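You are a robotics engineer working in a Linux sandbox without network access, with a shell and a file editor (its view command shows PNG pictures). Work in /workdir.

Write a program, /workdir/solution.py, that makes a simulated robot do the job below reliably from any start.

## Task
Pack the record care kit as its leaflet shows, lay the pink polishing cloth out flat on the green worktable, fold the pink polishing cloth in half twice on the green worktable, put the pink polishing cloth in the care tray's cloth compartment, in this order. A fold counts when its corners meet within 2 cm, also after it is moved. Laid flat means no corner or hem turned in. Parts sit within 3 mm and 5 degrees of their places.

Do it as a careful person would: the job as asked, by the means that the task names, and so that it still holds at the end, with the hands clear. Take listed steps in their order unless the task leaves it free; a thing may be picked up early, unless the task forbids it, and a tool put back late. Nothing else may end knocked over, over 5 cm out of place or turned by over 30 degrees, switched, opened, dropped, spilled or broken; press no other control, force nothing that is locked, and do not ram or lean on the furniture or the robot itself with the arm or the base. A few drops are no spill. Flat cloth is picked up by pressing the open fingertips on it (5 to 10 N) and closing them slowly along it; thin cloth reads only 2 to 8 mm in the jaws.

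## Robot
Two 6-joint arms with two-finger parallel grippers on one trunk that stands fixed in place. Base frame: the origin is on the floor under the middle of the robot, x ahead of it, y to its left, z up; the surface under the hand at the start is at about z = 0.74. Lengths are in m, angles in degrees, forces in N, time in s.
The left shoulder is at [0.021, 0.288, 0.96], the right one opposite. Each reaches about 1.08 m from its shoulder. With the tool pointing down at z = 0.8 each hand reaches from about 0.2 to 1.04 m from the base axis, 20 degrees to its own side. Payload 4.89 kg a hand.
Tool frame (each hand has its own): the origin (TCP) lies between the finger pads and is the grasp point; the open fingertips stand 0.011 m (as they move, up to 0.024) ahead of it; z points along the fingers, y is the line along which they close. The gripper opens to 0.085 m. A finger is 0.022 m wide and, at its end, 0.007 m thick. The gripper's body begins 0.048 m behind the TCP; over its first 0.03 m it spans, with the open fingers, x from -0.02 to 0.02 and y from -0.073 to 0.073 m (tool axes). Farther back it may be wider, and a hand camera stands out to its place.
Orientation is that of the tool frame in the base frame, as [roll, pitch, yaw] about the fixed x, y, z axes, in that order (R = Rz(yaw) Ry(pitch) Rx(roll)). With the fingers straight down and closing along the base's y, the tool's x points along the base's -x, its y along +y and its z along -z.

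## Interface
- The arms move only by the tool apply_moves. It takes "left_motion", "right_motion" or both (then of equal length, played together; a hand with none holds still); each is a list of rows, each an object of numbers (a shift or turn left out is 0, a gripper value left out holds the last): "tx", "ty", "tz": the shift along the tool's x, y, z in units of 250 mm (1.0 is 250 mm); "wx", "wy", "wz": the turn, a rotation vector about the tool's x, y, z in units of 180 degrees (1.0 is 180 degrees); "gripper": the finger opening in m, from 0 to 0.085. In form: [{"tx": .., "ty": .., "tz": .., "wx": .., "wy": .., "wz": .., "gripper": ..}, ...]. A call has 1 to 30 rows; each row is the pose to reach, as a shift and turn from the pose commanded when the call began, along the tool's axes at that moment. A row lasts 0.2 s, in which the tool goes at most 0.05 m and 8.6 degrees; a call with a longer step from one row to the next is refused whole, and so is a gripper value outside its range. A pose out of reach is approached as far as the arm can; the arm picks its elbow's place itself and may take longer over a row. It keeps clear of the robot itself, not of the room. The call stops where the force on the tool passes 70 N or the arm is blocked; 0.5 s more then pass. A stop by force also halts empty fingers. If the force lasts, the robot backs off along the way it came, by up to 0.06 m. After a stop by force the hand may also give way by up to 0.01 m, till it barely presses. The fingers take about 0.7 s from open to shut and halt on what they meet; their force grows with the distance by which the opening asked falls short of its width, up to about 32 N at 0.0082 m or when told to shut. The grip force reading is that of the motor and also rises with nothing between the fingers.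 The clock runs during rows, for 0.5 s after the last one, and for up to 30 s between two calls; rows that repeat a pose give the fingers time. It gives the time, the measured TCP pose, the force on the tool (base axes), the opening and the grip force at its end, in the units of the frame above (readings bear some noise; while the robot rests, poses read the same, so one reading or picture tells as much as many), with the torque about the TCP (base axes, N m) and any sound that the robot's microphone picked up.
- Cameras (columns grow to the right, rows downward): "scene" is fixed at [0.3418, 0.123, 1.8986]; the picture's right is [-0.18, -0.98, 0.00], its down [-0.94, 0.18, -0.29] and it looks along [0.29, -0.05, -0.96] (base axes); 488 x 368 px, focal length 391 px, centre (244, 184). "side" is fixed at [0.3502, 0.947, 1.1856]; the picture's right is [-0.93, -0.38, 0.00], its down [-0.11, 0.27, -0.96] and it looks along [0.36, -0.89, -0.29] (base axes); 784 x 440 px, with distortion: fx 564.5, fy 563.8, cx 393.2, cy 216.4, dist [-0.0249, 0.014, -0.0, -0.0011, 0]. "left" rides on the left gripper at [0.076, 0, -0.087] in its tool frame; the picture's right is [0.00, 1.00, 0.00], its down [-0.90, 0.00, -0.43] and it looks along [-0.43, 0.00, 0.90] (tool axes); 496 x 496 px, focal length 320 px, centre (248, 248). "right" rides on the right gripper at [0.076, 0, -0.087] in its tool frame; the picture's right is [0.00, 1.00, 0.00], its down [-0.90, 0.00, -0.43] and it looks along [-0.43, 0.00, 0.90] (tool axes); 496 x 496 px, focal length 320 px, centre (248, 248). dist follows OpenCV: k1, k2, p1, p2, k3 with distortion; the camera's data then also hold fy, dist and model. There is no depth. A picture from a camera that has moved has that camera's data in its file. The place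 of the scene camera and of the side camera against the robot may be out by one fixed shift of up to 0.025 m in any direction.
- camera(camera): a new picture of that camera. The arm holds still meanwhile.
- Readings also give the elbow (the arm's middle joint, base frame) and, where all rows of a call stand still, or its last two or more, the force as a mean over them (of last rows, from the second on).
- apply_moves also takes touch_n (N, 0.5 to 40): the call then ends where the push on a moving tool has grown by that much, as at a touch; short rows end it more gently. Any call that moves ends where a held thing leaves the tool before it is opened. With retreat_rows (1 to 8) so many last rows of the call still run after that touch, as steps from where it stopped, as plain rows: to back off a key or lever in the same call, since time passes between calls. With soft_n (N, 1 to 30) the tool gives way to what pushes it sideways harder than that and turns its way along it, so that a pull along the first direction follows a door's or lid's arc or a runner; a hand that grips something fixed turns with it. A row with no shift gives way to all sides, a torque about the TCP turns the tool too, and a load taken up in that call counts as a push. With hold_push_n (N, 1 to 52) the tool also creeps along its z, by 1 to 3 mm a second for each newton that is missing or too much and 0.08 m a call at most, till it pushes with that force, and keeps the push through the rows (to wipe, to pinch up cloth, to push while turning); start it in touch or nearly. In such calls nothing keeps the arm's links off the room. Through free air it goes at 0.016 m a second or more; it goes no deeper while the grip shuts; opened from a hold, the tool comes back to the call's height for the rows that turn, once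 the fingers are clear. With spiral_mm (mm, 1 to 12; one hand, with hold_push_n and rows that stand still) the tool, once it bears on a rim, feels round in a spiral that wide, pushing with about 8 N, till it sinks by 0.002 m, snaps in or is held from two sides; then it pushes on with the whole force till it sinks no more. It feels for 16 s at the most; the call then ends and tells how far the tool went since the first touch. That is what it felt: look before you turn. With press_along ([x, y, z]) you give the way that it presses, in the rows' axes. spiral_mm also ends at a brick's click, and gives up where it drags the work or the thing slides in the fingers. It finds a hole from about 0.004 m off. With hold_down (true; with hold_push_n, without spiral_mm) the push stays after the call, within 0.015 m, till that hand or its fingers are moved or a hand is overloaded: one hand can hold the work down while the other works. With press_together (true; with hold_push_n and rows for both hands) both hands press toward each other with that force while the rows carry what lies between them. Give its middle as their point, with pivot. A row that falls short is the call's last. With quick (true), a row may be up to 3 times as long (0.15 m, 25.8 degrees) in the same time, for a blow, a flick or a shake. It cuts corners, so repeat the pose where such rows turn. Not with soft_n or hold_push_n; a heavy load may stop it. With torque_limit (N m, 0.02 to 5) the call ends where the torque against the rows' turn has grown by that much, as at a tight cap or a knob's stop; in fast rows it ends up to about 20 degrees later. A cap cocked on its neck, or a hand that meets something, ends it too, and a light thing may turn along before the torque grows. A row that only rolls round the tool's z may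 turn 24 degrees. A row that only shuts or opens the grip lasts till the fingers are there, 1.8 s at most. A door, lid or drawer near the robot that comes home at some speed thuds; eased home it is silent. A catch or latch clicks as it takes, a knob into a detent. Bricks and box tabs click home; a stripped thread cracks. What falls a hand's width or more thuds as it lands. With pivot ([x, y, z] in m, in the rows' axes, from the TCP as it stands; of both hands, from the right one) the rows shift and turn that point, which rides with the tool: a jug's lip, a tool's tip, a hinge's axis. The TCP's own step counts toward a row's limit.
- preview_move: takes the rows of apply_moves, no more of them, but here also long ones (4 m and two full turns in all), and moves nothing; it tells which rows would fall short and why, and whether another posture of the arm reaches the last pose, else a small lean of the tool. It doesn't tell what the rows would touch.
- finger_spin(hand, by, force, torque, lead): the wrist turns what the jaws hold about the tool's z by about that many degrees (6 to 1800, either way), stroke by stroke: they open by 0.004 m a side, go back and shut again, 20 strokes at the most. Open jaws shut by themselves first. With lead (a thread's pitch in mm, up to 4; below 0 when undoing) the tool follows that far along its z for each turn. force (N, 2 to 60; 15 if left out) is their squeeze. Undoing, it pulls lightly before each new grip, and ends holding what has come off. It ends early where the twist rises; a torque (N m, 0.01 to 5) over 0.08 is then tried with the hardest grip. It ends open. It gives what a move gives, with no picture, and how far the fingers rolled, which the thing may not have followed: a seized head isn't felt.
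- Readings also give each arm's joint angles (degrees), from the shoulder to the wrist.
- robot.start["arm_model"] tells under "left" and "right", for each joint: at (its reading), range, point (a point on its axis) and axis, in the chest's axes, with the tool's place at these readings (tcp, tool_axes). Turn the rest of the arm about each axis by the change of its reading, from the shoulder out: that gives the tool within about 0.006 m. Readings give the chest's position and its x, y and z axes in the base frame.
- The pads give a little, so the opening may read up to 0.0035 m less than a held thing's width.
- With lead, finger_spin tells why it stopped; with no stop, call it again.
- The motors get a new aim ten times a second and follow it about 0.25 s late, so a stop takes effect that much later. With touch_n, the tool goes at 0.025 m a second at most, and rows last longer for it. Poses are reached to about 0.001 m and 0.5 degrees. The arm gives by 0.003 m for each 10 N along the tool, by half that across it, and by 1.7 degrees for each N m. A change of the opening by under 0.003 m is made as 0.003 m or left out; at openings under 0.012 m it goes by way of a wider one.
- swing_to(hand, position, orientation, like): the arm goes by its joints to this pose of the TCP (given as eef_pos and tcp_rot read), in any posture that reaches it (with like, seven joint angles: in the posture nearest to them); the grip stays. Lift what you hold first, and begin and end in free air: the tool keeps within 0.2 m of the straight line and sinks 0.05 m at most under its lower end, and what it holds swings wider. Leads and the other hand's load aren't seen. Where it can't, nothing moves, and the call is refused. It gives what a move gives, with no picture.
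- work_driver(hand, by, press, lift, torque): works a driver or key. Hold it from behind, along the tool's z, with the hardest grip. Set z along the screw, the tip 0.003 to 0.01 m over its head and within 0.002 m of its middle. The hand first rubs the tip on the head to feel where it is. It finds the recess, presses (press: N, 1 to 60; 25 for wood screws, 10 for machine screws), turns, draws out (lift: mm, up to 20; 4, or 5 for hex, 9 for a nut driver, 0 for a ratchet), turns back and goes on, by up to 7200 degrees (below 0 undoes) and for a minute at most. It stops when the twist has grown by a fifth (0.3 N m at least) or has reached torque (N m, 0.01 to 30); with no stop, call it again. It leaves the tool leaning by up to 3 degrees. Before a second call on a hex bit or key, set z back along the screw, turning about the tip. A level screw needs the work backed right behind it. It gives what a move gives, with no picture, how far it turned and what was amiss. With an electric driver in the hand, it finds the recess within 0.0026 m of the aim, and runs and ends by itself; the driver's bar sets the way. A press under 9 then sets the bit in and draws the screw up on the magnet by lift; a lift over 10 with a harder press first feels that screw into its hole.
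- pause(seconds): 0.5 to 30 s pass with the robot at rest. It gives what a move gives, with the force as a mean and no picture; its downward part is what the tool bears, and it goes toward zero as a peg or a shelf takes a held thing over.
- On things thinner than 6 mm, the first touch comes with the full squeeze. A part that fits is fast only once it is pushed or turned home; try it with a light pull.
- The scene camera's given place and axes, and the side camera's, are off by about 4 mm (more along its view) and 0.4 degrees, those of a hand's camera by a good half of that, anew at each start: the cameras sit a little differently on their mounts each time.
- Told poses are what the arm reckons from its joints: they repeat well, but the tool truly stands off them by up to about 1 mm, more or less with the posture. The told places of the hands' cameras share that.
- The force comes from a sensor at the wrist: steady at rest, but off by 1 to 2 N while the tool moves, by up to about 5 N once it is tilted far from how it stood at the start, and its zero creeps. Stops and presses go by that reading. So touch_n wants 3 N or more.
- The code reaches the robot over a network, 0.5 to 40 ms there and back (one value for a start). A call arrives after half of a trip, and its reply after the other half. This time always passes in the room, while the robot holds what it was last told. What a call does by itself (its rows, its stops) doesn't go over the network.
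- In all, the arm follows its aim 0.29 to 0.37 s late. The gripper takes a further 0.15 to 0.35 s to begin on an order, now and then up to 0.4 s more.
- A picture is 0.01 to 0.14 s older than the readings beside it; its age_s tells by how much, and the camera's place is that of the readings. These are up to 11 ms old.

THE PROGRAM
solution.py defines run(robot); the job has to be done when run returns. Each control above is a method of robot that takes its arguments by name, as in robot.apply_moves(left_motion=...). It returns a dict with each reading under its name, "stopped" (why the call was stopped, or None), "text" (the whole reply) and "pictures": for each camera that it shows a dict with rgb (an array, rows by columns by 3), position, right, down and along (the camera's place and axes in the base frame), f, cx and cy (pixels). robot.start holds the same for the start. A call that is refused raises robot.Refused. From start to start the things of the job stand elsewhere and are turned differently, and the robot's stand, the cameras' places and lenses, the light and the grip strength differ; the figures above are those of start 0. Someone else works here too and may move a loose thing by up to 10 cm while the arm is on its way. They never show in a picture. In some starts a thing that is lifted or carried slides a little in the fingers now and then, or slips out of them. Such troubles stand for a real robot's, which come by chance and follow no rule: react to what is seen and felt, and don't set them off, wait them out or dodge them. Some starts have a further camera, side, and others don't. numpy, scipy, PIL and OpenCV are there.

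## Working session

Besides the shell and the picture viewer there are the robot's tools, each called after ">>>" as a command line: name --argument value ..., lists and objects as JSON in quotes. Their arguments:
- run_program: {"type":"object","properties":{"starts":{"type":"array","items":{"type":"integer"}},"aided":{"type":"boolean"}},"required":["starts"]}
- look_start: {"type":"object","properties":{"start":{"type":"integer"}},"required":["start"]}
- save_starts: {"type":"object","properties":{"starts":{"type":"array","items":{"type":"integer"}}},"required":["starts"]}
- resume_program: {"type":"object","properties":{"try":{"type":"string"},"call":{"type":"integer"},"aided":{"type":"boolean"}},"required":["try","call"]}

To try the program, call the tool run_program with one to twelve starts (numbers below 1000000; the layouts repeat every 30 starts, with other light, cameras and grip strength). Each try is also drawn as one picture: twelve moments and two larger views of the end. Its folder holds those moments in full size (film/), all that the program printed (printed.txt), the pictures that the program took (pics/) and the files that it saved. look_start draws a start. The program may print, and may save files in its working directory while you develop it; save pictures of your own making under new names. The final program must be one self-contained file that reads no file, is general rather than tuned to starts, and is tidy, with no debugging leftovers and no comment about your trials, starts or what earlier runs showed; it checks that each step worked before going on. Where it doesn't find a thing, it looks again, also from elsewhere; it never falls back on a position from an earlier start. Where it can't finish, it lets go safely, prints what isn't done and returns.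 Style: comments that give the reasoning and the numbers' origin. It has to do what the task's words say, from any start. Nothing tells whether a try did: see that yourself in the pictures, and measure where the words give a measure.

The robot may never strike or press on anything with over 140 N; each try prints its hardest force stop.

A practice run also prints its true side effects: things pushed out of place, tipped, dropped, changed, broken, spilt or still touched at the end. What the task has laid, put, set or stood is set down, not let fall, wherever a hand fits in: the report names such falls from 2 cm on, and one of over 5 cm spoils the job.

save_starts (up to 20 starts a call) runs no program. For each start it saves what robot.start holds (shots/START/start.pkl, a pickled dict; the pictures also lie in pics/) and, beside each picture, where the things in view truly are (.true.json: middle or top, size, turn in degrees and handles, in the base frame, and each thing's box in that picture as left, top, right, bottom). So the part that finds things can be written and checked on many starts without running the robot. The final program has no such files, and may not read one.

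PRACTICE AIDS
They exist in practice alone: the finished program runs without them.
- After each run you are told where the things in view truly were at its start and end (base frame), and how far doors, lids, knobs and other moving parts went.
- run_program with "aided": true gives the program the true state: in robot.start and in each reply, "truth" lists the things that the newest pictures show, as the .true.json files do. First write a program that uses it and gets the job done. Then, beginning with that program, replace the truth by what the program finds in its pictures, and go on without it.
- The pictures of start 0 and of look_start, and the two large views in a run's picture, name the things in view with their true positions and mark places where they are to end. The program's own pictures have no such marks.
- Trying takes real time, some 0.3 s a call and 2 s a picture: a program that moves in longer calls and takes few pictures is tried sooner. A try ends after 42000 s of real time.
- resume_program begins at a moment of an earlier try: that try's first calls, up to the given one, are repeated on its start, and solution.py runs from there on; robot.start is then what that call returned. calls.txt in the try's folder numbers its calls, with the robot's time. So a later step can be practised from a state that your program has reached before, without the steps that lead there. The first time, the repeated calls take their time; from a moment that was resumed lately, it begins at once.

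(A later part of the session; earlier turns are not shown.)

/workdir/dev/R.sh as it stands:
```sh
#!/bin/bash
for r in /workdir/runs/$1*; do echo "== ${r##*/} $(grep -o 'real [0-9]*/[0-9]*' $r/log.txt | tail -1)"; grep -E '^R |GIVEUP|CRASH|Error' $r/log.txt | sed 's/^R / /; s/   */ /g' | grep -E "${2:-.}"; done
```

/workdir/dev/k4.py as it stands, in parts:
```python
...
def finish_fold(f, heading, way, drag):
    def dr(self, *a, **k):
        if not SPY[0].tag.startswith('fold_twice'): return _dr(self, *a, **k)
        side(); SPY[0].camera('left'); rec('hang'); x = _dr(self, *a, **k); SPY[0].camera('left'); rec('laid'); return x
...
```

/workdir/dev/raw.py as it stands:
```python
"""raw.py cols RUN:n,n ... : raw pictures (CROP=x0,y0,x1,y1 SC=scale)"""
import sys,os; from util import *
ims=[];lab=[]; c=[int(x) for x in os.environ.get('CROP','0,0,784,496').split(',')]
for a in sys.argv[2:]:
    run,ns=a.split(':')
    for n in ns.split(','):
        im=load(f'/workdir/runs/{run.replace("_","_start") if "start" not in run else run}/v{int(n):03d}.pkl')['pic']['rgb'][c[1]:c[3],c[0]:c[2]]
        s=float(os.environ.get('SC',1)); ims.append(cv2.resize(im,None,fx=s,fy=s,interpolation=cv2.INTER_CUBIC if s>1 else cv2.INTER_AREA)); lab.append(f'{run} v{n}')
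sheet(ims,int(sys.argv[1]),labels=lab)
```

```bash
cd /workdir; python dev/mock2.py 1; grep -E '^(R |HD|CRASH|GIVEUP|DONE|Trace|  File|[A-Za-z]*Error)' /tmp/mock/log.txt | cut -c1-150 | tr '\n' ';' | cut -c1-2500; sed -n '/^def hand_points/,/^$/p' src/*.py; sed -n '/^def tool/,/^$/p' src/10_arms.py
```

```text
1 sim time 183 max stretch 0.98
min stretch 0.3 least hand distance 0.013
R strip far   15 -208 near   95    5 z   20    1    1    1 top 56 ord 0213;R peel v50 o42 pull28 up12 over12 drag110;HD 0.169;HD 0.018;HD 0.025;HD 0.022;HD 0.022;HD 0.024;R pinched out    0    0    0    0 al    0    0    0    0 gaps 44.0 1.6;HD 0.039;R pulled out    0    0    0    0 al    0    0    0    0 gaps 44.0 1.6;HD 0.044;HD 0.033;HD 0.033;R down True;HD 0.038;HD 0.034;R left out    0    0    0    0 al    0    0    0    0 gaps 1.6 1.6;HD 0.018;HD 0.018;R back out    0    0    0    0 al    0    0    0    0 gaps 1.6 30.0;HD 0.021;HD 0.026;HD 0.015;R down True;HD 0.019;HD 0.023;HD 0.029;HD 0.027;HD 0.019;R right out    0    0    0    0 al    0    0    0    0 gaps 1.6 1.6;HD 0.013;R hang | al   15  -38 -133 lat -208  -95 -100 dz  -19  -19  -19 top 56 | err 209 ;HD 0.013;R laid | al   15  -38 -133 lat -208  -95 -100 dz  -19  -19  -19 top 56 | err 209 ;HD 0.013;HD 0.015;HD 0.017;HD 0.073;HD 0.323;R free | al   15  -38 -133 lat -208  -95 -100 dz  -19  -19  -19 top 56 | err 209 spans [129. 255.];DONE;
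def hand_points(opening):
    """Points over the gripper, its camera and the wrist, for clearance checks; the first 60 are on a fingertip."""
    weights = np.array([np.prod(np.where(list(itertools.product((0, 1), repeat=3)), mix, 1 - np.array(mix)), 1)
                        for mix in itertools.product((0, 0.33, 0.67, 1), (0, 0.25, 0.5, 0.75, 1), (0, 0.5, 1))])
    camera = [(x, y, z) for z in (-0.072, -0.125) for x in (0.04, 0.10) for y in (-0.028, 0.028)]
    wrist = [(x, y, z) for z in (-0.16, -0.30) for x in (-0.06, 0.06) for y in (-0.06, 0.06)]
    return np.vstack([weights @ block for block in [*hand_blocks(opening), np.array(camera), np.array(wrist)]])

def tool(position, yaw=0.0, lean=(0.0, 0.0)):
    """Fingers down, turned by yaw; lean is a level vector (degrees long) that the body tips toward."""
    return pose(position, spin([-lean[1], lean[0], 0], np.hypot(*lean)) @ spin(UP, yaw) @ DOWN)
```

>>> run_program --starts '[421,451,883,913,94,124,96,126,110,140,123,351]' --aided true

```text
start 421: the program ran to its end; ended at 220 s after 143 calls; force stops 0; side effects: none; picture: runs/067_start421/film.png
truly, at the start (base frame, m): record care tray middle [0.677, -0.2, 0.761], turned -90.0 degrees; blue cleaner bottle middle [0.556, 0.121, 0.788], turned 67.0 degrees; orange cleaner bottle middle [0.53, -0.385, 0.776], turned -93.0 degrees; yellow stylus brush middle [0.53, -0.082, 0.774], turned -90.0 degrees; silver record weight middle [0.446, -0.027, 0.768], turned 152.0 degrees; black stylus scale middle [0.465, -0.365, 0.76], turned -84.0 degrees; walnut record brush middle [0.461, -0.23, 0.765], turned -104.0 degrees; green bubble level middle [0.478, -0.118, 0.76], turned -64.0 degrees; brass spindle adapter middle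 [0.53, -0.31, 0.765], turned -88.0 degrees; red stylus box middle [0.53, -0.148, 0.762], turned -85.0 degrees; purple stylus gel pot middle [0.533, -0.232, 0.762], turned -95.0 degrees; pink polishing cloth middle [0.75, 0.341, 0.758], its own corners [[0.761, 0.466, 0.76], [0.75, 0.364, 0.741], [0.83, 0.269, 0.741], [0.659, 0.336, 0.741]], 32% lying open; green worktable top [0.72, -0.18, 0.74], turned -90.0 degrees; care tray's cloth compartment top [0.677, -0.079, 0.755], turned -90.0 degrees; beige work board middle [0.605, -0.2, 0.744], turned -90.0 degrees
truly, at the end (base frame, m): record care tray middle [0.677, -0.2, 0.761], turned -90.0 degrees; blue cleaner bottle middle [0.735, -0.254, 0.802], turned 80.0 degrees; orange cleaner bottle middle [0.53, -0.385, 0.776], turned -93.0 degrees; yellow stylus brush middle [0.53, -0.082, 0.774], turned -90.0 degrees; silver record weight middle [0.676, -0.264, 0.774], turned 159.0 degrees; black stylus scale middle [0.465, -0.365, 0.76], turned -84.0 degrees; walnut record brush middle [0.461, -0.23, 0.765], turned -104.0 degrees; green bubble level middle [0.478, -0.118, 0.76], turned -64.0 degrees; brass spindle adapter middle [0.53, -0.31, 0.765], turned -88.0 degrees; red stylus box middle [0.53, -0.148, 0.762], turned -85.0 degrees; purple stylus gel pot middle [0.533, -0.232, 0.762], turned -95.0 degrees; pink polishing cloth middle [0.585, 0.178, 0.746], its own corners [[0.669, 0.266, 0.742], [0.673, 0.264, 0.741], [0.467, 0.213, 0.742], [0.47, 0.215, 0.743]], 44% lying open; care tray's cloth compartment top [0.677, -0.079, 0.755], turned -90.0 degrees; beige work board middle [0.605, -0.2, 0.744], turned -90.0 degrees; blue album cassette middle [0.592, 0.004, 0.477], turned -1.0 degrees

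start 451: the program ran to its end; ended at 220 s after 144 calls; force stops 0; side effects: none; picture: runs/067_start451/film.png
truly, at the start (base frame, m): record care tray middle [0.677, -0.2, 0.761], turned -90.0 degrees; blue cleaner bottle middle [0.556, 0.121, 0.788], turned 67.0 degrees; orange cleaner bottle middle [0.53, -0.385, 0.776], turned -93.0 degrees; yellow stylus brush middle [0.53, -0.082, 0.774], turned -90.0 degrees; silver record weight middle [0.446, -0.027, 0.768], turned 152.0 degrees; black stylus scale middle [0.465, -0.365, 0.76], turned -84.0 degrees; walnut record brush middle [0.461, -0.23, 0.765], turned -104.0 degrees; green bubble level middle [0.478, -0.118, 0.76], turned -64.0 degrees; brass spindle adapter middle [0.53, -0.31, 0.765], turned -88.0 degrees; red stylus box middle [0.53, -0.148, 0.762], turned -85.0 degrees; purple stylus gel pot middle [0.533, -0.232, 0.762], turned -95.0 degrees; pink polishing cloth middle [0.75, 0.341, 0.758], its own corners [[0.761, 0.466, 0.76], [0.75, 0.364, 0.741], [0.83, 0.269, 0.741], [0.659, 0.336, 0.741]], 32% lying open; green worktable top [0.72, -0.18, 0.74], turned -90.0 degrees; care tray's cloth compartment top [0.677, -0.079, 0.755], turned -90.0 degrees; beige work board middle [0.605, -0.2, 0.744], turned -90.0 degrees
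truly, at the end (base frame, m): record care tray middle [0.677, -0.2, 0.761], turned -90.0 degrees; blue cleaner bottle middle [0.735, -0.255, 0.802], turned 75.0 degrees; orange cleaner bottle middle [0.53, -0.385, 0.776], turned -93.0 degrees; yellow stylus brush middle [0.53, -0.082, 0.774], turned -90.0 degrees; silver record weight middle [0.675, -0.265, 0.774], turned 159.0 degrees; black stylus scale middle [0.465, -0.365, 0.76], turned -84.0 degrees; walnut record brush middle [0.461, -0.23, 0.765], turned -104.0 degrees; green bubble level middle [0.478, -0.118, 0.76], turned -64.0 degrees; brass spindle adapter middle [0.53, -0.31, 0.765], turned -88.0 degrees; red stylus box middle [0.53, -0.148, 0.762], turned -85.0 degrees; purple stylus gel pot middle [0.533, -0.232, 0.762], turned -95.0 degrees; pink polishing cloth middle [0.585, 0.186, 0.744], its own corners [[0.687, 0.272, 0.744], [0.685, 0.273, 0.741], [0.453, 0.206, 0.742], [0.455, 0.207, 0.744]], 47% lying open; beige work board middle [0.605, -0.2, 0.744], turned -90.0 degrees; blue album cassette middle [0.592, 0.136, 0.477], turned -1.0 degrees; blue album cassette middle [0.592, 0.092, 0.477], turned 1.0 degrees; blue album cassette middle [0.592, 0.048, 0.477], turned 0.0 degrees

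start 883: the program ran to its end; ended at 177 s after 120 calls; force stops 0; side effects: none; picture: runs/067_start883/film.png
truly, at the start (base frame, m): record care tray middle [0.627, -0.25, 0.761], turned -90.0 degrees; blue cleaner bottle middle [0.515, 0.021, 0.788], turned 137.0 degrees; orange cleaner bottle middle [0.491, -0.442, 0.776], turned -176.0 degrees; yellow stylus brush middle [0.48, -0.132, 0.774], turned -90.0 degrees; silver record weight middle [0.389, -0.107, 0.768], turned 170.0 degrees; black stylus scale middle [0.408, -0.485, 0.756], turned 180.0 degrees; walnut record brush middle [0.415, -0.29, 0.765], turned -94.0 degrees; green bubble level middle [0.392, -0.18, 0.76], turned 19.0 degrees; brass spindle adapter middle [0.48, -0.36, 0.765], turned -88.0 degrees; red stylus box middle [0.493, -0.195, 0.762], turned -111.0 degrees; purple stylus gel pot middle [0.487, -0.292, 0.762], turned 122.0 degrees; pink polishing cloth middle [0.679, 0.285, 0.757], its own corners [[0.685, 0.403, 0.741], [0.703, 0.303, 0.741], [0.764, 0.22, 0.741], [0.58, 0.271, 0.741]], 33% lying open; green worktable top [0.67, -0.23, 0.74], turned -90.0 degrees; care tray's cloth compartment top [0.627, -0.129, 0.755], turned -90.0 degrees; beige work board middle [0.555, -0.25, 0.744], turned -90.0 degrees
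truly, at the end (base frame, m): record care tray middle [0.627, -0.25, 0.761], turned -90.0 degrees; blue cleaner bottle middle [0.685, -0.305, 0.802], turned 150.0 degrees; orange cleaner bottle middle [0.491, -0.442, 0.776], turned -176.0 degrees; yellow stylus brush middle [0.48, -0.132, 0.774], turned -90.0 degrees; silver record weight middle [0.625, -0.315, 0.774], turned 166.0 degrees; black stylus scale middle [0.408, -0.485, 0.756], turned 180.0 degrees; walnut record brush middle [0.415, -0.29, 0.765], turned -94.0 degrees; green bubble level middle [0.392, -0.18, 0.76], turned 19.0 degrees; brass spindle adapter middle [0.48, -0.36, 0.765], turned -88.0 degrees; red stylus box middle [0.493, -0.195, 0.762], turned -111.0 degrees; purple stylus gel pot middle [0.487, -0.292, 0.762], turned 122.0 degrees; pink polishing cloth middle [0.584, 0.128, 0.744], its own corners [[0.679, 0.218, 0.744], [0.673, 0.215, 0.742], [0.453, 0.147, 0.741], [0.458, 0.151, 0.742]], 46% lying open; green worktable top [0.67, -0.23, 0.74], turned -90.0 degrees; care tray's cloth compartment top [0.627, -0.129, 0.755], turned -90.0 degrees; beige work board middle [0.555, -0.25, 0.744], turned -90.0 degrees

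start 913: the program ran to its end; ended at 166 s after 120 calls; force stops 0; side effects: none; picture: runs/067_start913/film.png
truly, at the start (base frame, m): record care tray middle [0.627, -0.25, 0.761], turned -90.0 degrees; blue cleaner bottle middle [0.515, 0.021, 0.788], turned 137.0 degrees; orange cleaner bottle middle [0.491, -0.442, 0.776], turned -176.0 degrees; yellow stylus brush middle [0.48, -0.132, 0.774], turned -90.0 degrees; silver record weight middle [0.389, -0.107, 0.768], turned 170.0 degrees; black stylus scale middle [0.408, -0.485, 0.756], turned 180.0 degrees; walnut record brush middle [0.415, -0.29, 0.765], turned -94.0 degrees; green bubble level middle [0.392, -0.18, 0.76], turned 19.0 degrees; brass spindle adapter middle [0.48, -0.36, 0.765], turned -88.0 degrees; red stylus box middle [0.493, -0.195, 0.762], turned -111.0 degrees; purple stylus gel pot middle [0.487, -0.292, 0.762], turned 122.0 degrees; pink polishing cloth middle [0.679, 0.285, 0.757], its own corners [[0.685, 0.403, 0.741], [0.703, 0.303, 0.741], [0.764, 0.22, 0.741], [0.58, 0.271, 0.741]], 33% lying open; green worktable top [0.67, -0.23, 0.74], turned -90.0 degrees; care tray's cloth compartment top [0.627, -0.129, 0.755], turned -90.0 degrees; beige work board middle [0.555, -0.25, 0.744], turned -90.0 degrees
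truly, at the end (base frame, m): record care tray middle [0.627, -0.25, 0.761], turned -90.0 degrees; blue cleaner bottle middle [0.686, -0.305, 0.802], turned 148.0 degrees; orange cleaner bottle middle [0.491, -0.442, 0.776], turned -176.0 degrees; yellow stylus brush middle [0.48, -0.132, 0.774], turned -90.0 degrees; silver record weight middle [0.625, -0.315, 0.774], turned 168.0 degrees; black stylus scale middle [0.408, -0.485, 0.756], turned 180.0 degrees; walnut record brush middle [0.415, -0.29, 0.765], turned -94.0 degrees; green bubble level middle [0.392, -0.18, 0.76], turned 19.0 degrees; red stylus box middle [0.493, -0.195, 0.762], turned -111.0 degrees; purple stylus gel pot middle [0.487, -0.292, 0.762], turned 122.0 degrees; pink polishing cloth middle [0.588, 0.123, 0.744], its own corners [[0.687, 0.208, 0.744], [0.679, 0.206, 0.742], [0.456, 0.146, 0.741], [0.46, 0.15, 0.742]], 47% lying open; green worktable top [0.67, -0.23, 0.74], turned -90.0 degrees; care tray's cloth compartment top [0.627, -0.129, 0.755], turned -90.0 degrees; beige work board middle [0.555, -0.25, 0.744], turned -90.0 degrees

start 94: the program ran to its end; ended at 220 s after 144 calls; force stops 0; side effects: none; picture: runs/067_start94/film.png
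truly, at the start (base frame, m): record care tray middle [0.577, -0.1, 0.761], turned -90.0 degrees; blue cleaner bottle middle [0.485, 0.237, 0.788], turned -55.0 degrees; orange cleaner bottle middle [0.413, -0.261, 0.776], turned 101.0 degrees; yellow stylus brush middle [0.451, 0.046, 0.774], turned -112.0 degrees; silver record weight middle [0.374, 0.078, 0.768], turned -70.0 degrees; black stylus scale middle [0.377, -0.341, 0.756], turned 30.0 degrees; walnut record brush middle [0.365, -0.14, 0.765], turned -94.0 degrees; green bubble level middle [0.363, 0.001, 0.76], turned 169.0 degrees; brass spindle adapter middle [0.43, -0.21, 0.765], turned -88.0 degrees; red stylus box middle [0.436, 0.002, 0.762], turned -5.0 degrees; purple stylus gel pot middle [0.433, -0.132, 0.762], turned -95.0 degrees; pink polishing cloth middle [0.644, 0.416, 0.759], its own corners [[0.619, 0.539, 0.753], [0.625, 0.436, 0.741], [0.741, 0.332, 0.741], [0.545, 0.4, 0.741]], 36% lying open; green worktable top [0.62, -0.08, 0.74], turned -90.0 degrees; care tray's cloth compartment top [0.577, 0.021, 0.755], turned -90.0 degrees; beige work board middle [0.505, -0.1, 0.744], turned -90.0 degrees; box leaflet middle [0.995, -0.53, 0.975], turned -90.0 degrees
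truly, at the end (base frame, m): record care tray middle [0.577, -0.1, 0.761], turned -90.0 degrees; blue cleaner bottle middle [0.635, -0.155, 0.802], turned -41.0 degrees; orange cleaner bottle middle [0.413, -0.261, 0.776], turned 101.0 degrees; yellow stylus brush middle [0.451, 0.046, 0.774], turned -112.0 degrees; silver record weight middle [0.575, -0.164, 0.774], turned -68.0 degrees; black stylus scale middle [0.377, -0.341, 0.756], turned 30.0 degrees; walnut record brush middle [0.365, -0.14, 0.765], turned -94.0 degrees; green bubble level middle [0.363, 0.001, 0.76], turned 169.0 degrees; brass spindle adapter middle [0.43, -0.21, 0.765], turned -88.0 degrees; red stylus box middle [0.436, 0.002, 0.762], turned -5.0 degrees; purple stylus gel pot middle [0.433, -0.132, 0.762], turned -95.0 degrees; pink polishing cloth middle [0.591, 0.271, 0.744], its own corners [[0.463, 0.305, 0.744], [0.695, 0.346, 0.743], [0.7, 0.349, 0.742], [0.46, 0.304, 0.742]], 47% lying open; green worktable top [0.62, -0.08, 0.74], turned -90.0 degrees; care tray's cloth compartment top [0.577, 0.021, 0.755], turned -90.0 degrees; beige work board middle [0.505, -0.1, 0.744], turned -90.0 degrees; care kit leaflet middle [0.995, 0.37, 0.975], turned -90.0 degrees

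start 124: the program ran to its end; ended at 261 s after 172 calls; force stops 0; side effects: none; picture: runs/067_start124/film.png
truly, at the start (base frame, m): record care tray middle [0.577, -0.1, 0.761], turned -90.0 degrees; blue cleaner bottle middle [0.485, 0.237, 0.788], turned -55.0 degrees; orange cleaner bottle middle [0.413, -0.261, 0.776], turned 101.0 degrees; yellow stylus brush middle [0.451, 0.046, 0.774], turned -112.0 degrees; silver record weight middle [0.374, 0.078, 0.768], turned -70.0 degrees; black stylus scale middle [0.377, -0.341, 0.756], turned 30.0 degrees; walnut record brush middle [0.365, -0.14, 0.765], turned -94.0 degrees; green bubble level middle [0.363, 0.001, 0.76], turned 169.0 degrees; brass spindle adapter middle [0.43, -0.21, 0.765], turned -88.0 degrees; red stylus box middle [0.436, 0.002, 0.762], turned -5.0 degrees; purple stylus gel pot middle [0.433, -0.132, 0.762], turned -95.0 degrees; pink polishing cloth middle [0.644, 0.416, 0.759], its own corners [[0.619, 0.539, 0.753], [0.625, 0.436, 0.741], [0.741, 0.332, 0.741], [0.545, 0.4, 0.741]], 36% lying open; green worktable top [0.62, -0.08, 0.74], turned -90.0 degrees; care tray's cloth compartment top [0.577, 0.021, 0.755], turned -90.0 degrees; care kit leaflet middle [0.995, 0.37, 0.975], turned -90.0 degrees; beige work board middle [0.505, -0.1, 0.744], turned -90.0 degrees
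truly, at the end (base frame, m): record care tray middle [0.577, -0.1, 0.761], turned -90.0 degrees; blue cleaner bottle middle [0.636, -0.154, 0.802], turned 20.0 degrees; orange cleaner bottle middle [0.413, -0.261, 0.776], turned 101.0 degrees; yellow stylus brush middle [0.451, 0.046, 0.774], turned -112.0 degrees; silver record weight middle [0.575, -0.165, 0.774], turned -75.0 degrees; black stylus scale middle [0.377, -0.341, 0.756], turned 30.0 degrees; walnut record brush middle [0.365, -0.14, 0.765], turned -94.0 degrees; green bubble level middle [0.363, 0.001, 0.76], turned 169.0 degrees; brass spindle adapter middle [0.43, -0.21, 0.765], turned -88.0 degrees; red stylus box middle [0.436, 0.002, 0.762], turned -5.0 degrees; purple stylus gel pot middle [0.433, -0.132, 0.762], turned -95.0 degrees; pink polishing cloth middle [0.587, 0.276, 0.744], its own corners [[0.457, 0.295, 0.745], [0.692, 0.351, 0.743], [0.696, 0.356, 0.741], [0.453, 0.295, 0.744]], 47% lying open; green worktable top [0.62, -0.08, 0.74], turned -90.0 degrees; care tray's cloth compartment top [0.577, 0.021, 0.755], turned -90.0 degrees; beige work board middle [0.505, -0.1, 0.744], turned -90.0 degrees; care kit leaflet middle [0.995, 0.37, 0.975], turned -90.0 degrees

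start 96: the program ran to its end; ended at 229 s after 149 calls; force stops 0; side effects: none; picture: runs/067_start96/film.png
truly, at the start (base frame, m): record care tray middle [0.527, -0.2, 0.761], turned -90.0 degrees; blue cleaner bottle middle [0.425, 0.087, 0.788], turned -117.0 degrees; orange cleaner bottle middle [0.399, -0.375, 0.776], turned 25.0 degrees; yellow stylus brush middle [0.393, -0.072, 0.774], turned 57.0 degrees; silver record weight middle [0.288, -0.02, 0.768], turned -77.0 degrees; black stylus scale middle [0.307, -0.431, 0.758], turned 145.0 degrees; walnut record brush middle [0.315, -0.24, 0.765], turned -94.0 degrees; green bubble level middle [0.319, -0.142, 0.76], turned -110.0 degrees; brass spindle adapter middle [0.38, -0.31, 0.765], turned -88.0 degrees; red stylus box middle [0.38, -0.148, 0.762], turned -85.0 degrees; purple stylus gel pot middle [0.383, -0.232, 0.762], turned -95.0 degrees; pink polishing cloth middle [0.646, 0.368, 0.757], its own corners [[0.667, 0.485, 0.741], [0.661, 0.384, 0.741], [0.722, 0.296, 0.741], [0.547, 0.36, 0.741]], 33% lying open; green worktable top [0.57, -0.18, 0.74], turned -90.0 degrees; care tray's cloth compartment top [0.527, -0.079, 0.755], turned -90.0 degrees; care kit leaflet middle [0.95, 0.257, 0.975], turned -91.0 degrees; beige work board middle [0.455, -0.2, 0.744], turned -90.0 degrees
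truly, at the end (base frame, m): record care tray middle [0.527, -0.2, 0.761], turned -90.0 degrees; blue cleaner bottle middle [0.585, -0.255, 0.802], turned -104.0 degrees; orange cleaner bottle middle [0.399, -0.375, 0.776], turned 25.0 degrees; yellow stylus brush middle [0.393, -0.072, 0.774], turned 57.0 degrees; silver record weight middle [0.524, -0.265, 0.774], turned -74.0 degrees; black stylus scale middle [0.307, -0.431, 0.758], turned 145.0 degrees; walnut record brush middle [0.315, -0.24, 0.765], turned -94.0 degrees; green bubble level middle [0.319, -0.142, 0.76], turned -110.0 degrees; brass spindle adapter middle [0.38, -0.31, 0.765], turned -88.0 degrees; red stylus box middle [0.38, -0.148, 0.762], turned -85.0 degrees; purple stylus gel pot middle [0.383, -0.232, 0.762], turned -95.0 degrees; pink polishing cloth middle [0.584, 0.182, 0.746], its own corners [[0.472, 0.22, 0.743], [0.658, 0.267, 0.744], [0.66, 0.272, 0.743], [0.473, 0.22, 0.741]], 43% lying open; green worktable top [0.57, -0.18, 0.74], turned -90.0 degrees; care tray's cloth compartment top [0.527, -0.079, 0.755], turned -90.0 degrees; beige work board middle [0.455, -0.2, 0.744], turned -90.0 degrees; care kit leaflet middle [0.95, 0.257, 0.975], turned -91.0 degrees

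start 126: the program ran to its end; ended at 229 s after 152 calls; force stops 0; side effects: none; picture: runs/067_start126/film.png
truly, at the start (base frame, m): record care tray middle [0.527, -0.2, 0.761], turned -90.0 degrees; blue cleaner bottle middle [0.425, 0.088, 0.788], turned -117.0 degrees; orange cleaner bottle middle [0.399, -0.375, 0.776], turned 25.0 degrees; yellow stylus brush middle [0.393, -0.072, 0.774], turned 57.0 degrees; silver record weight middle [0.288, -0.02, 0.768], turned -77.0 degrees; black stylus scale middle [0.308, -0.431, 0.758], turned 145.0 degrees; walnut record brush middle [0.315, -0.24, 0.765], turned -94.0 degrees; green bubble level middle [0.319, -0.142, 0.76], turned -110.0 degrees; brass spindle adapter middle [0.38, -0.31, 0.765], turned -88.0 degrees; red stylus box middle [0.38, -0.148, 0.762], turned -85.0 degrees; purple stylus gel pot middle [0.383, -0.232, 0.762], turned -95.0 degrees; pink polishing cloth middle [0.646, 0.368, 0.757], its own corners [[0.666, 0.485, 0.741], [0.661, 0.384, 0.741], [0.722, 0.297, 0.741], [0.547, 0.36, 0.741]], 33% lying open; green worktable top [0.57, -0.18, 0.74], turned -90.0 degrees; care tray's cloth compartment top [0.527, -0.079, 0.755], turned -90.0 degrees; care kit leaflet middle [0.95, 0.257, 0.975], turned -91.0 degrees; beige work board middle [0.455, -0.2, 0.744], turned -90.0 degrees
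truly, at the end (base frame, m): record care tray middle [0.527, -0.2, 0.761], turned -90.0 degrees; blue cleaner bottle middle [0.585, -0.255, 0.802], turned -105.0 degrees; orange cleaner bottle middle [0.399, -0.375, 0.776], turned 25.0 degrees; yellow stylus brush middle [0.393, -0.072, 0.774], turned 57.0 degrees; silver record weight middle [0.525, -0.265, 0.774], turned -74.0 degrees; black stylus scale middle [0.308, -0.431, 0.758], turned 145.0 degrees; walnut record brush middle [0.315, -0.24, 0.765], turned -94.0 degrees; green bubble level middle [0.319, -0.142, 0.76], turned -110.0 degrees; brass spindle adapter middle [0.38, -0.31, 0.765], turned -88.0 degrees; red stylus box middle [0.38, -0.148, 0.762], turned -85.0 degrees; purple stylus gel pot middle [0.383, -0.232, 0.762], turned -95.0 degrees; pink polishing cloth middle [0.584, 0.183, 0.746], its own corners [[0.474, 0.223, 0.742], [0.656, 0.269, 0.743], [0.658, 0.273, 0.741], [0.474, 0.222, 0.741]], 43% lying open; green worktable top [0.57, -0.18, 0.74], turned -90.0 degrees; care tray's cloth compartment top [0.527, -0.079, 0.755], turned -90.0 degrees; care kit leaflet middle [0.95, 0.257, 0.975], turned -91.0 degrees; beige work board middle [0.455, -0.2, 0.744], turned -90.0 degrees

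start 110: the program ran to its end; ended at 217 s after 142 calls; force stops 0; side effects: none; picture: runs/067_start110/film.png
truly, at the start (base frame, m): record care tray middle [0.725, -0.209, 0.761], turned -91.0 degrees; blue cleaner bottle middle [0.6, 0.126, 0.788], turned 55.0 degrees; orange cleaner bottle middle [0.575, -0.392, 0.776], turned -94.0 degrees; yellow stylus brush middle [0.579, -0.089, 0.774], turned -91.0 degrees; silver record weight middle [0.489, -0.014, 0.768], turned -150.0 degrees; black stylus scale middle [0.51, -0.371, 0.76], turned -85.0 degrees; walnut record brush middle [0.512, -0.246, 0.765], turned -95.0 degrees; green bubble level middle [0.541, -0.084, 0.76], turned 0.0 degrees; brass spindle adapter middle [0.572, -0.33, 0.765], turned 54.0 degrees; red stylus box middle [0.578, -0.155, 0.762], turned -86.0 degrees; purple stylus gel pot middle [0.58, -0.239, 0.762], turned -96.0 degrees; pink polishing cloth middle [0.768, 0.384, 0.759], its own corners [[0.81, 0.499, 0.742], [0.799, 0.394, 0.741], [0.84, 0.309, 0.741], [0.671, 0.383, 0.741]], 31% lying open; green worktable top [0.77, -0.18, 0.74], turned -90.0 degrees; care tray's cloth compartment top [0.726, -0.088, 0.755], turned -91.0 degrees; beige work board middle [0.653, -0.208, 0.744], turned -91.0 degrees
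truly, at the end (base frame, m): record care tray middle [0.725, -0.209, 0.761], turned -91.0 degrees; blue cleaner bottle middle [0.783, -0.264, 0.802], turned 75.0 degrees; orange cleaner bottle middle [0.575, -0.392, 0.776], turned -94.0 degrees; yellow stylus brush middle [0.579, -0.089, 0.774], turned -91.0 degrees; silver record weight middle [0.721, -0.274, 0.774], turned -145.0 degrees; black stylus scale middle [0.51, -0.371, 0.76], turned -85.0 degrees; walnut record brush middle [0.512, -0.246, 0.765], turned -95.0 degrees; green bubble level middle [0.541, -0.084, 0.76], turned 0.0 degrees; brass spindle adapter middle [0.572, -0.33, 0.765], turned 54.0 degrees; red stylus box middle [0.578, -0.155, 0.762], turned -86.0 degrees; purple stylus gel pot middle [0.58, -0.239, 0.762], turned -96.0 degrees; pink polishing cloth middle [0.626, 0.171, 0.747], its own corners [[0.715, 0.259, 0.743], [0.717, 0.257, 0.742], [0.502, 0.2, 0.743], [0.505, 0.2, 0.745]], 45% lying open; beige work board middle [0.653, -0.208, 0.744], turned -91.0 degrees

start 140: the program ran to its end; ended at 215 s after 141 calls; force stops 0; side effects: none; picture: runs/067_start140/film.png
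truly, at the start (base frame, m): record care tray middle [0.725, -0.209, 0.761], turned -91.0 degrees; blue cleaner bottle middle [0.599, 0.126, 0.788], turned 55.0 degrees; orange cleaner bottle middle [0.575, -0.392, 0.776], turned -94.0 degrees; yellow stylus brush middle [0.579, -0.089, 0.774], turned -91.0 degrees; silver record weight middle [0.489, -0.014, 0.768], turned -150.0 degrees; black stylus scale middle [0.511, -0.371, 0.76], turned -85.0 degrees; walnut record brush middle [0.512, -0.246, 0.765], turned -95.0 degrees; green bubble level middle [0.541, -0.083, 0.76], turned 0.0 degrees; brass spindle adapter middle [0.572, -0.33, 0.765], turned 54.0 degrees; red stylus box middle [0.578, -0.155, 0.762], turned -86.0 degrees; purple stylus gel pot middle [0.58, -0.239, 0.762], turned -96.0 degrees; pink polishing cloth middle [0.768, 0.384, 0.759], its own corners [[0.809, 0.499, 0.742], [0.799, 0.394, 0.741], [0.84, 0.31, 0.741], [0.671, 0.383, 0.741]], 31% lying open; green worktable top [0.77, -0.18, 0.74], turned -90.0 degrees; care tray's cloth compartment top [0.726, -0.088, 0.755], turned -91.0 degrees; beige work board middle [0.653, -0.208, 0.744], turned -91.0 degrees
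truly, at the end (base frame, m): record care tray middle [0.725, -0.209, 0.761], turned -91.0 degrees; blue cleaner bottle middle [0.782, -0.265, 0.802], turned 69.0 degrees; orange cleaner bottle middle [0.575, -0.392, 0.776], turned -94.0 degrees; silver record weight middle [0.722, -0.274, 0.774], turned -151.0 degrees; black stylus scale middle [0.511, -0.371, 0.76], turned -85.0 degrees; walnut record brush middle [0.512, -0.246, 0.765], turned -95.0 degrees; green bubble level middle [0.541, -0.083, 0.76], turned 0.0 degrees; brass spindle adapter middle [0.572, -0.33, 0.765], turned 54.0 degrees; red stylus box middle [0.578, -0.155, 0.762], turned -86.0 degrees; purple stylus gel pot middle [0.58, -0.239, 0.762], turned -96.0 degrees; pink polishing cloth middle [0.628, 0.179, 0.744], its own corners [[0.726, 0.264, 0.742], [0.724, 0.265, 0.741], [0.5, 0.204, 0.744], [0.503, 0.206, 0.747]], 46% lying open; green worktable top [0.77, -0.18, 0.74], turned -90.0 degrees; care tray's cloth compartment top [0.726, -0.088, 0.755], turned -91.0 degrees; beige work board middle [0.653, -0.208, 0.744], turned -91.0 degrees

start 123: the program ran to its end; ended at 216 s after 144 calls; force stops 0; side effects: none; picture: runs/067_start123/film.png
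truly, at the start (base frame, m): record care tray middle [0.677, -0.15, 0.761], turned -90.0 degrees; blue cleaner bottle middle [0.611, 0.141, 0.788], turned 48.0 degrees; orange cleaner bottle middle [0.53, -0.335, 0.776], turned -93.0 degrees; yellow stylus brush middle [0.53, -0.068, 0.774], turned -18.0 degrees; silver record weight middle [0.502, 0.06, 0.768], turned 12.0 degrees; black stylus scale middle [0.461, -0.389, 0.757], turned 47.0 degrees; walnut record brush middle [0.465, -0.19, 0.765], turned -94.0 degrees; green bubble level middle [0.489, -0.051, 0.76], turned -180.0 degrees; brass spindle adapter middle [0.529, -0.281, 0.765], turned -137.0 degrees; red stylus box middle [0.527, -0.126, 0.762], turned 167.0 degrees; purple stylus gel pot middle [0.533, -0.182, 0.762], turned -95.0 degrees; pink polishing cloth middle [0.74, 0.424, 0.757], its own corners [[0.738, 0.53, 0.741], [0.739, 0.445, 0.741], [0.821, 0.36, 0.741], [0.644, 0.418, 0.741]], 32% lying open; green worktable top [0.72, -0.13, 0.74], turned -90.0 degrees; care tray's cloth compartment top [0.677, -0.029, 0.755], turned -90.0 degrees; beige work board middle [0.605, -0.15, 0.744], turned -90.0 degrees
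truly, at the end (base frame, m): record care tray middle [0.677, -0.15, 0.761], turned -90.0 degrees; blue cleaner bottle middle [0.736, -0.204, 0.802], turned 60.0 degrees; yellow stylus brush middle [0.53, -0.068, 0.774], turned -18.0 degrees; silver record weight middle [0.675, -0.215, 0.774], turned 11.0 degrees; black stylus scale middle [0.461, -0.389, 0.757], turned 47.0 degrees; walnut record brush middle [0.465, -0.19, 0.765], turned -94.0 degrees; green bubble level middle [0.489, -0.051, 0.76], turned -180.0 degrees; red stylus box middle [0.527, -0.126, 0.762], turned 167.0 degrees; purple stylus gel pot middle [0.533, -0.182, 0.762], turned -95.0 degrees; pink polishing cloth middle [0.585, 0.233, 0.745], its own corners [[0.679, 0.32, 0.743], [0.679, 0.321, 0.741], [0.46, 0.259, 0.743], [0.462, 0.26, 0.745]], 45% lying open; green worktable top [0.72, -0.13, 0.74], turned -90.0 degrees; care tray's cloth compartment top [0.677, -0.029, 0.755], turned -90.0 degrees; beige work board middle [0.605, -0.15, 0.744], turned -90.0 degrees

start 351: the program ran to its end; ended at 229 s after 157 calls; force stops 0; side effects: none; picture: runs/067_start351/film.png
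truly, at the start (base frame, m): record care tray middle [0.677, -0.15, 0.761], turned -90.0 degrees; blue cleaner bottle middle [0.475, 0.14, 0.758], turned -178.0 degrees; orange cleaner bottle middle [0.53, -0.335, 0.776], turned -93.0 degrees; yellow stylus brush middle [0.523, -0.01, 0.774], turned -2.0 degrees; silver record weight middle [0.601, 0.123, 0.759], turned 86.0 degrees; black stylus scale middle [0.465, -0.315, 0.76], turned -84.0 degrees; walnut record brush middle [0.465, -0.19, 0.765], turned -94.0 degrees; green bubble level middle [0.418, -0.024, 0.756], turned -60.0 degrees; brass spindle adapter middle [0.53, -0.26, 0.765], turned -88.0 degrees; red stylus box middle [0.53, -0.098, 0.762], turned -85.0 degrees; purple stylus gel pot middle [0.539, -0.174, 0.762], turned -9.0 degrees; pink polishing cloth middle [0.772, 0.362, 0.758], its own corners [[0.782, 0.467, 0.741], [0.788, 0.376, 0.741], [0.846, 0.293, 0.741], [0.676, 0.363, 0.741]], 31% lying open; green worktable top [0.72, -0.13, 0.74], turned -90.0 degrees; care tray's cloth compartment top [0.677, -0.029, 0.755], turned -90.0 degrees; beige work board middle [0.605, -0.15, 0.744], turned -90.0 degrees
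truly, at the end (base frame, m): record care tray middle [0.677, -0.15, 0.761], turned -90.0 degrees; blue cleaner bottle middle [0.735, -0.204, 0.802], turned -156.0 degrees; orange cleaner bottle middle [0.53, -0.335, 0.776], turned -93.0 degrees; yellow stylus brush middle [0.523, -0.01, 0.774], turned -2.0 degrees; silver record weight middle [0.675, -0.215, 0.774], turned 88.0 degrees; black stylus scale middle [0.465, -0.315, 0.76], turned -84.0 degrees; walnut record brush middle [0.465, -0.19, 0.765], turned -94.0 degrees; green bubble level middle [0.418, -0.024, 0.756], turned -60.0 degrees; brass spindle adapter middle [0.53, -0.26, 0.765], turned -88.0 degrees; red stylus box middle [0.53, -0.098, 0.762], turned -85.0 degrees; purple stylus gel pot middle [0.539, -0.174, 0.762], turned -9.0 degrees; pink polishing cloth middle [0.586, 0.231, 0.746], its own corners [[0.665, 0.32, 0.743], [0.664, 0.318, 0.741], [0.478, 0.271, 0.742], [0.478, 0.273, 0.744]], 42% lying open; care tray's cloth compartment top [0.677, -0.029, 0.755], turned -90.0 degrees; beige work board middle [0.605, -0.15, 0.744], turned -90.0 degrees
```

```bash
cd /workdir; dev/R.sh 067 | cut -c1-200; cd dev; for r in 421 451 94 96; do echo "== $r"; grep -E '^R |pic v... (left|right) fold_twice' ../runs/067_start$r/log.txt | cut -c1-40 | sed 's/.*pic //; s/ fold_twice//; s/ out.*//' | tr '\n' ';'; echo; done
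```

```text
== 067_start110 real 1/555
 strip far -4 -3 near -2 -0 z 4 2 2 4 top 14 ord 0123
 peel v50 o34 pull28 up24 over12 drag110
 pinched out -14 -14 -17 -17 al -8 -4 6 7 gaps 43.7 2.4
 pulled out -26 -26 -28 -28 al -22 -17 19 20 gaps 43.7 2.4
 down True
 left out -26 -26 -28 -28 al -22 -17 20 20 gaps 0.0 2.4
== 067_start123 real 2/554
 strip far -3 -2 near -1 -1 z 3 1 4 5 top 11 ord 0123
 peel v36 o42 pull18 up24 over8 drag60
 pinched out -15 -13 -19 -20 al -6 -3 2 4 gaps 43.5 2.4
 pulled out -20 -17 -22 -24 al -18 -15 15 16 gaps 43.5 2.4
 down True
 left out -20 -18 -22 -24 al -18 -15 15 17 gaps 0.0 2.4
== 067_start124 real 1/669
 strip far 4 2 near 0 0 z 3 1 4 5 top 10 ord 1230
 peel v36 o42 pull18 up24 over12 drag110
 pinched out -22 -21 -15 -17 al -2 -2 4 6 gaps 44.8 2.8
 pulled out -32 -30 -28 -30 al -9 -7 8 11 gaps 44.8 2.8
 down True
 left out -32 -30 -28 -30 al -9 -7 8 11 gaps 0.0 2.8
== 067_start126 real 1/605
 strip far 5 3 near -0 -1 z 3 1 1 2 top 7 ord 1230
 peel v50 o42 pull28 up24 over8 drag60
 pinched out -9 -9 -13 -13 al -10 -10 8 7 gaps 43.7 5.9
 pulled out -12 -11 -14 -14 al -34 -36 32 33 gaps 43.7 4.8
 down True
 left out -13 -11 -14 -14 al -34 -36 32 33 gaps 0.0 4.8
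== 067_start140 real 2/540
 strip far -7 -1 near -3 -0 z 3 1 4 7 top 12 ord 0123
 peel v50 o34 pull18 up12 over12 drag110
 pinched out -21 -18 -16 -16 al -6 0 8 8 gaps 43.5 2.8
 pulled out -23 -20 -20 -20 al -14 -10 15 16 gaps 43.5 2.8
 down True
 left out -23 -20 -20 -20 al -14 -10 15 16 gaps 0.0 2.8
== 067_start351 real 1/560
 strip far -3 -3 near -0 -1 z 2 1 2 4 top 13 ord 0123
 peel v36 o42 pull28 up24 over8 drag110
 pinched out -18 -15 -14 -14 al -4 -3 7 7 gaps 43.5 4.5
 pulled out -17 -15 -14 -13 al -30 -29 36 36 gaps 43.5 4.5
 down True
 left out -17 -15 -14 -13 al -30 -30 36 36 gaps 0.0 4.5
== 067_start421 real 2/579
 strip far -2 -1 near -1 -2 z 3 1 1 2 top 15 ord 0123
 peel v50 o34 pull28 up24 over8 drag110
 pinched out -15 -15 -14 -14 al -8 -3 9 9 gaps 43.7 3.0
 pulled out -23 -24 -19 -20 al -26 -20 24 26 gaps 43.7 3.0
 down True
 left out -23 -24 -19 -20 al -26 -20 24 26 gaps 0.0 3.0
== 067_start451 real 1/559
 strip far -4 -2 near -0 -2 z 3 1 1 3 top 13 ord 0123
 peel v36 o42 pull18 up24 over8 drag110
 pinched out -16 -13 -20 -20 al -4 -2 2 3 gaps 44.4 2.7
 pulled out -24 -22 -28 -29 al -14 -13 9 10 gaps 44.4 2.7
 down True
 left out -24 -22 -28 -29 al -14 -13 9 10 gaps 0.0 2.7
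== 067_start883 real 2/459
 strip far -12 -3 near -7 -1 z 4 2 1 2 top 11 ord 0123
 peel v50 o42 pull18 up12 over8 drag60
 pinched out -10 -7 -26 -25 al -10 -4 5 3 gaps 43.7 2.7
 pulled out -17 -16 -27 -27 al -17 -11 12 11 gaps 43.7 2.7
 down True
 left out -17 -16 -28 -27 al -17 -11 11 11 gaps 0.0 2.7
== 067_start913 real 3/390
 strip far -13 -4 near -6 -2 z 4 2 1 2 top 13 ord 0123
 peel v36 o34 pull28 up12 over8 drag60
 pinched out -16 -11 -20 -18 al -6 -1 4 4 gaps 43.5 2.4
 pulled out -33 -30 -34 -34 al -16 -9 12 12 gaps 43.5 2.4
 down True
 left out -34 -31 -34 -34 al -15 -10 12 12 gaps 0.0 2.4
== 067_start94 real 2/574
 strip far 2 1 near 1 -1 z 3 2 2 3 top 7 ord 1230
 peel v36 o42 pull28 up12 over12 drag110
 pinched out -28 -27 -14 -15 al -0 2 5 8 gaps 43.5 2.7
 pulled out -44 -43 -27 -28 al -11 -7 14 19 gaps 43.5 2.7
 down True
 left out -44 -43 -27 -28 al -11 -7 14 19 gaps 0.0 2.7
== 067_start96 real 3/602
 strip far 4 3 near 1 -0 z 4 3 1 3 top 10 ord 1230
 peel v36 o34 pull28 up24 over12 drag110
 pinched out -9 -10 -11 -12 al -8 -8 7 8 gaps 44.0 4.8
 pulled out -15 -14 -16 -16 al -33 -34 31 31 gaps 44.0 4.8
 down True
 left out -15 -14 -16 -16 al -33 -34 31 31 gaps 0.0 4.8
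== 421
R strip far   -2   -1 near   -1   -2 z  ;R peel v50 o34 pull28 up24 over8 drag110;v031 left;v033 left;R pinched;v035 left;R pulled;v036 left;R down True;v037 left;v039 left;R left;
== 451
R strip far   -4   -2 near   -0   -2 z  ;R peel v36 o42 pull18 up24 over8 drag110;v032 left;v034 left;R pinched;v036 left;R pulled;v037 left;R down True;v038 left;v040 left;R left;
== 94
R strip far    2    1 near    1   -1 z  ;R peel v36 o42 pull28 up12 over12 drag11;v031 left;v033 left;R pinched;v035 left;R pulled;v036 left;R down True;v037 left;v039 left;R left;
== 96
R strip far    4    3 near    1   -0 z  ;R peel v36 o34 pull28 up24 over12 drag11;v034 left;v036 left;R pinched;v038 left;R pulled;v039 left;R down True;v040 left;v042 left;R left;
```

```bash
cd /workdir/dev; SC=0.75 python raw.py 4 067_421:31,33,35,36 067_451:32,34,36,37 067_96:34,36,38,39
```

```text
(no output)
```

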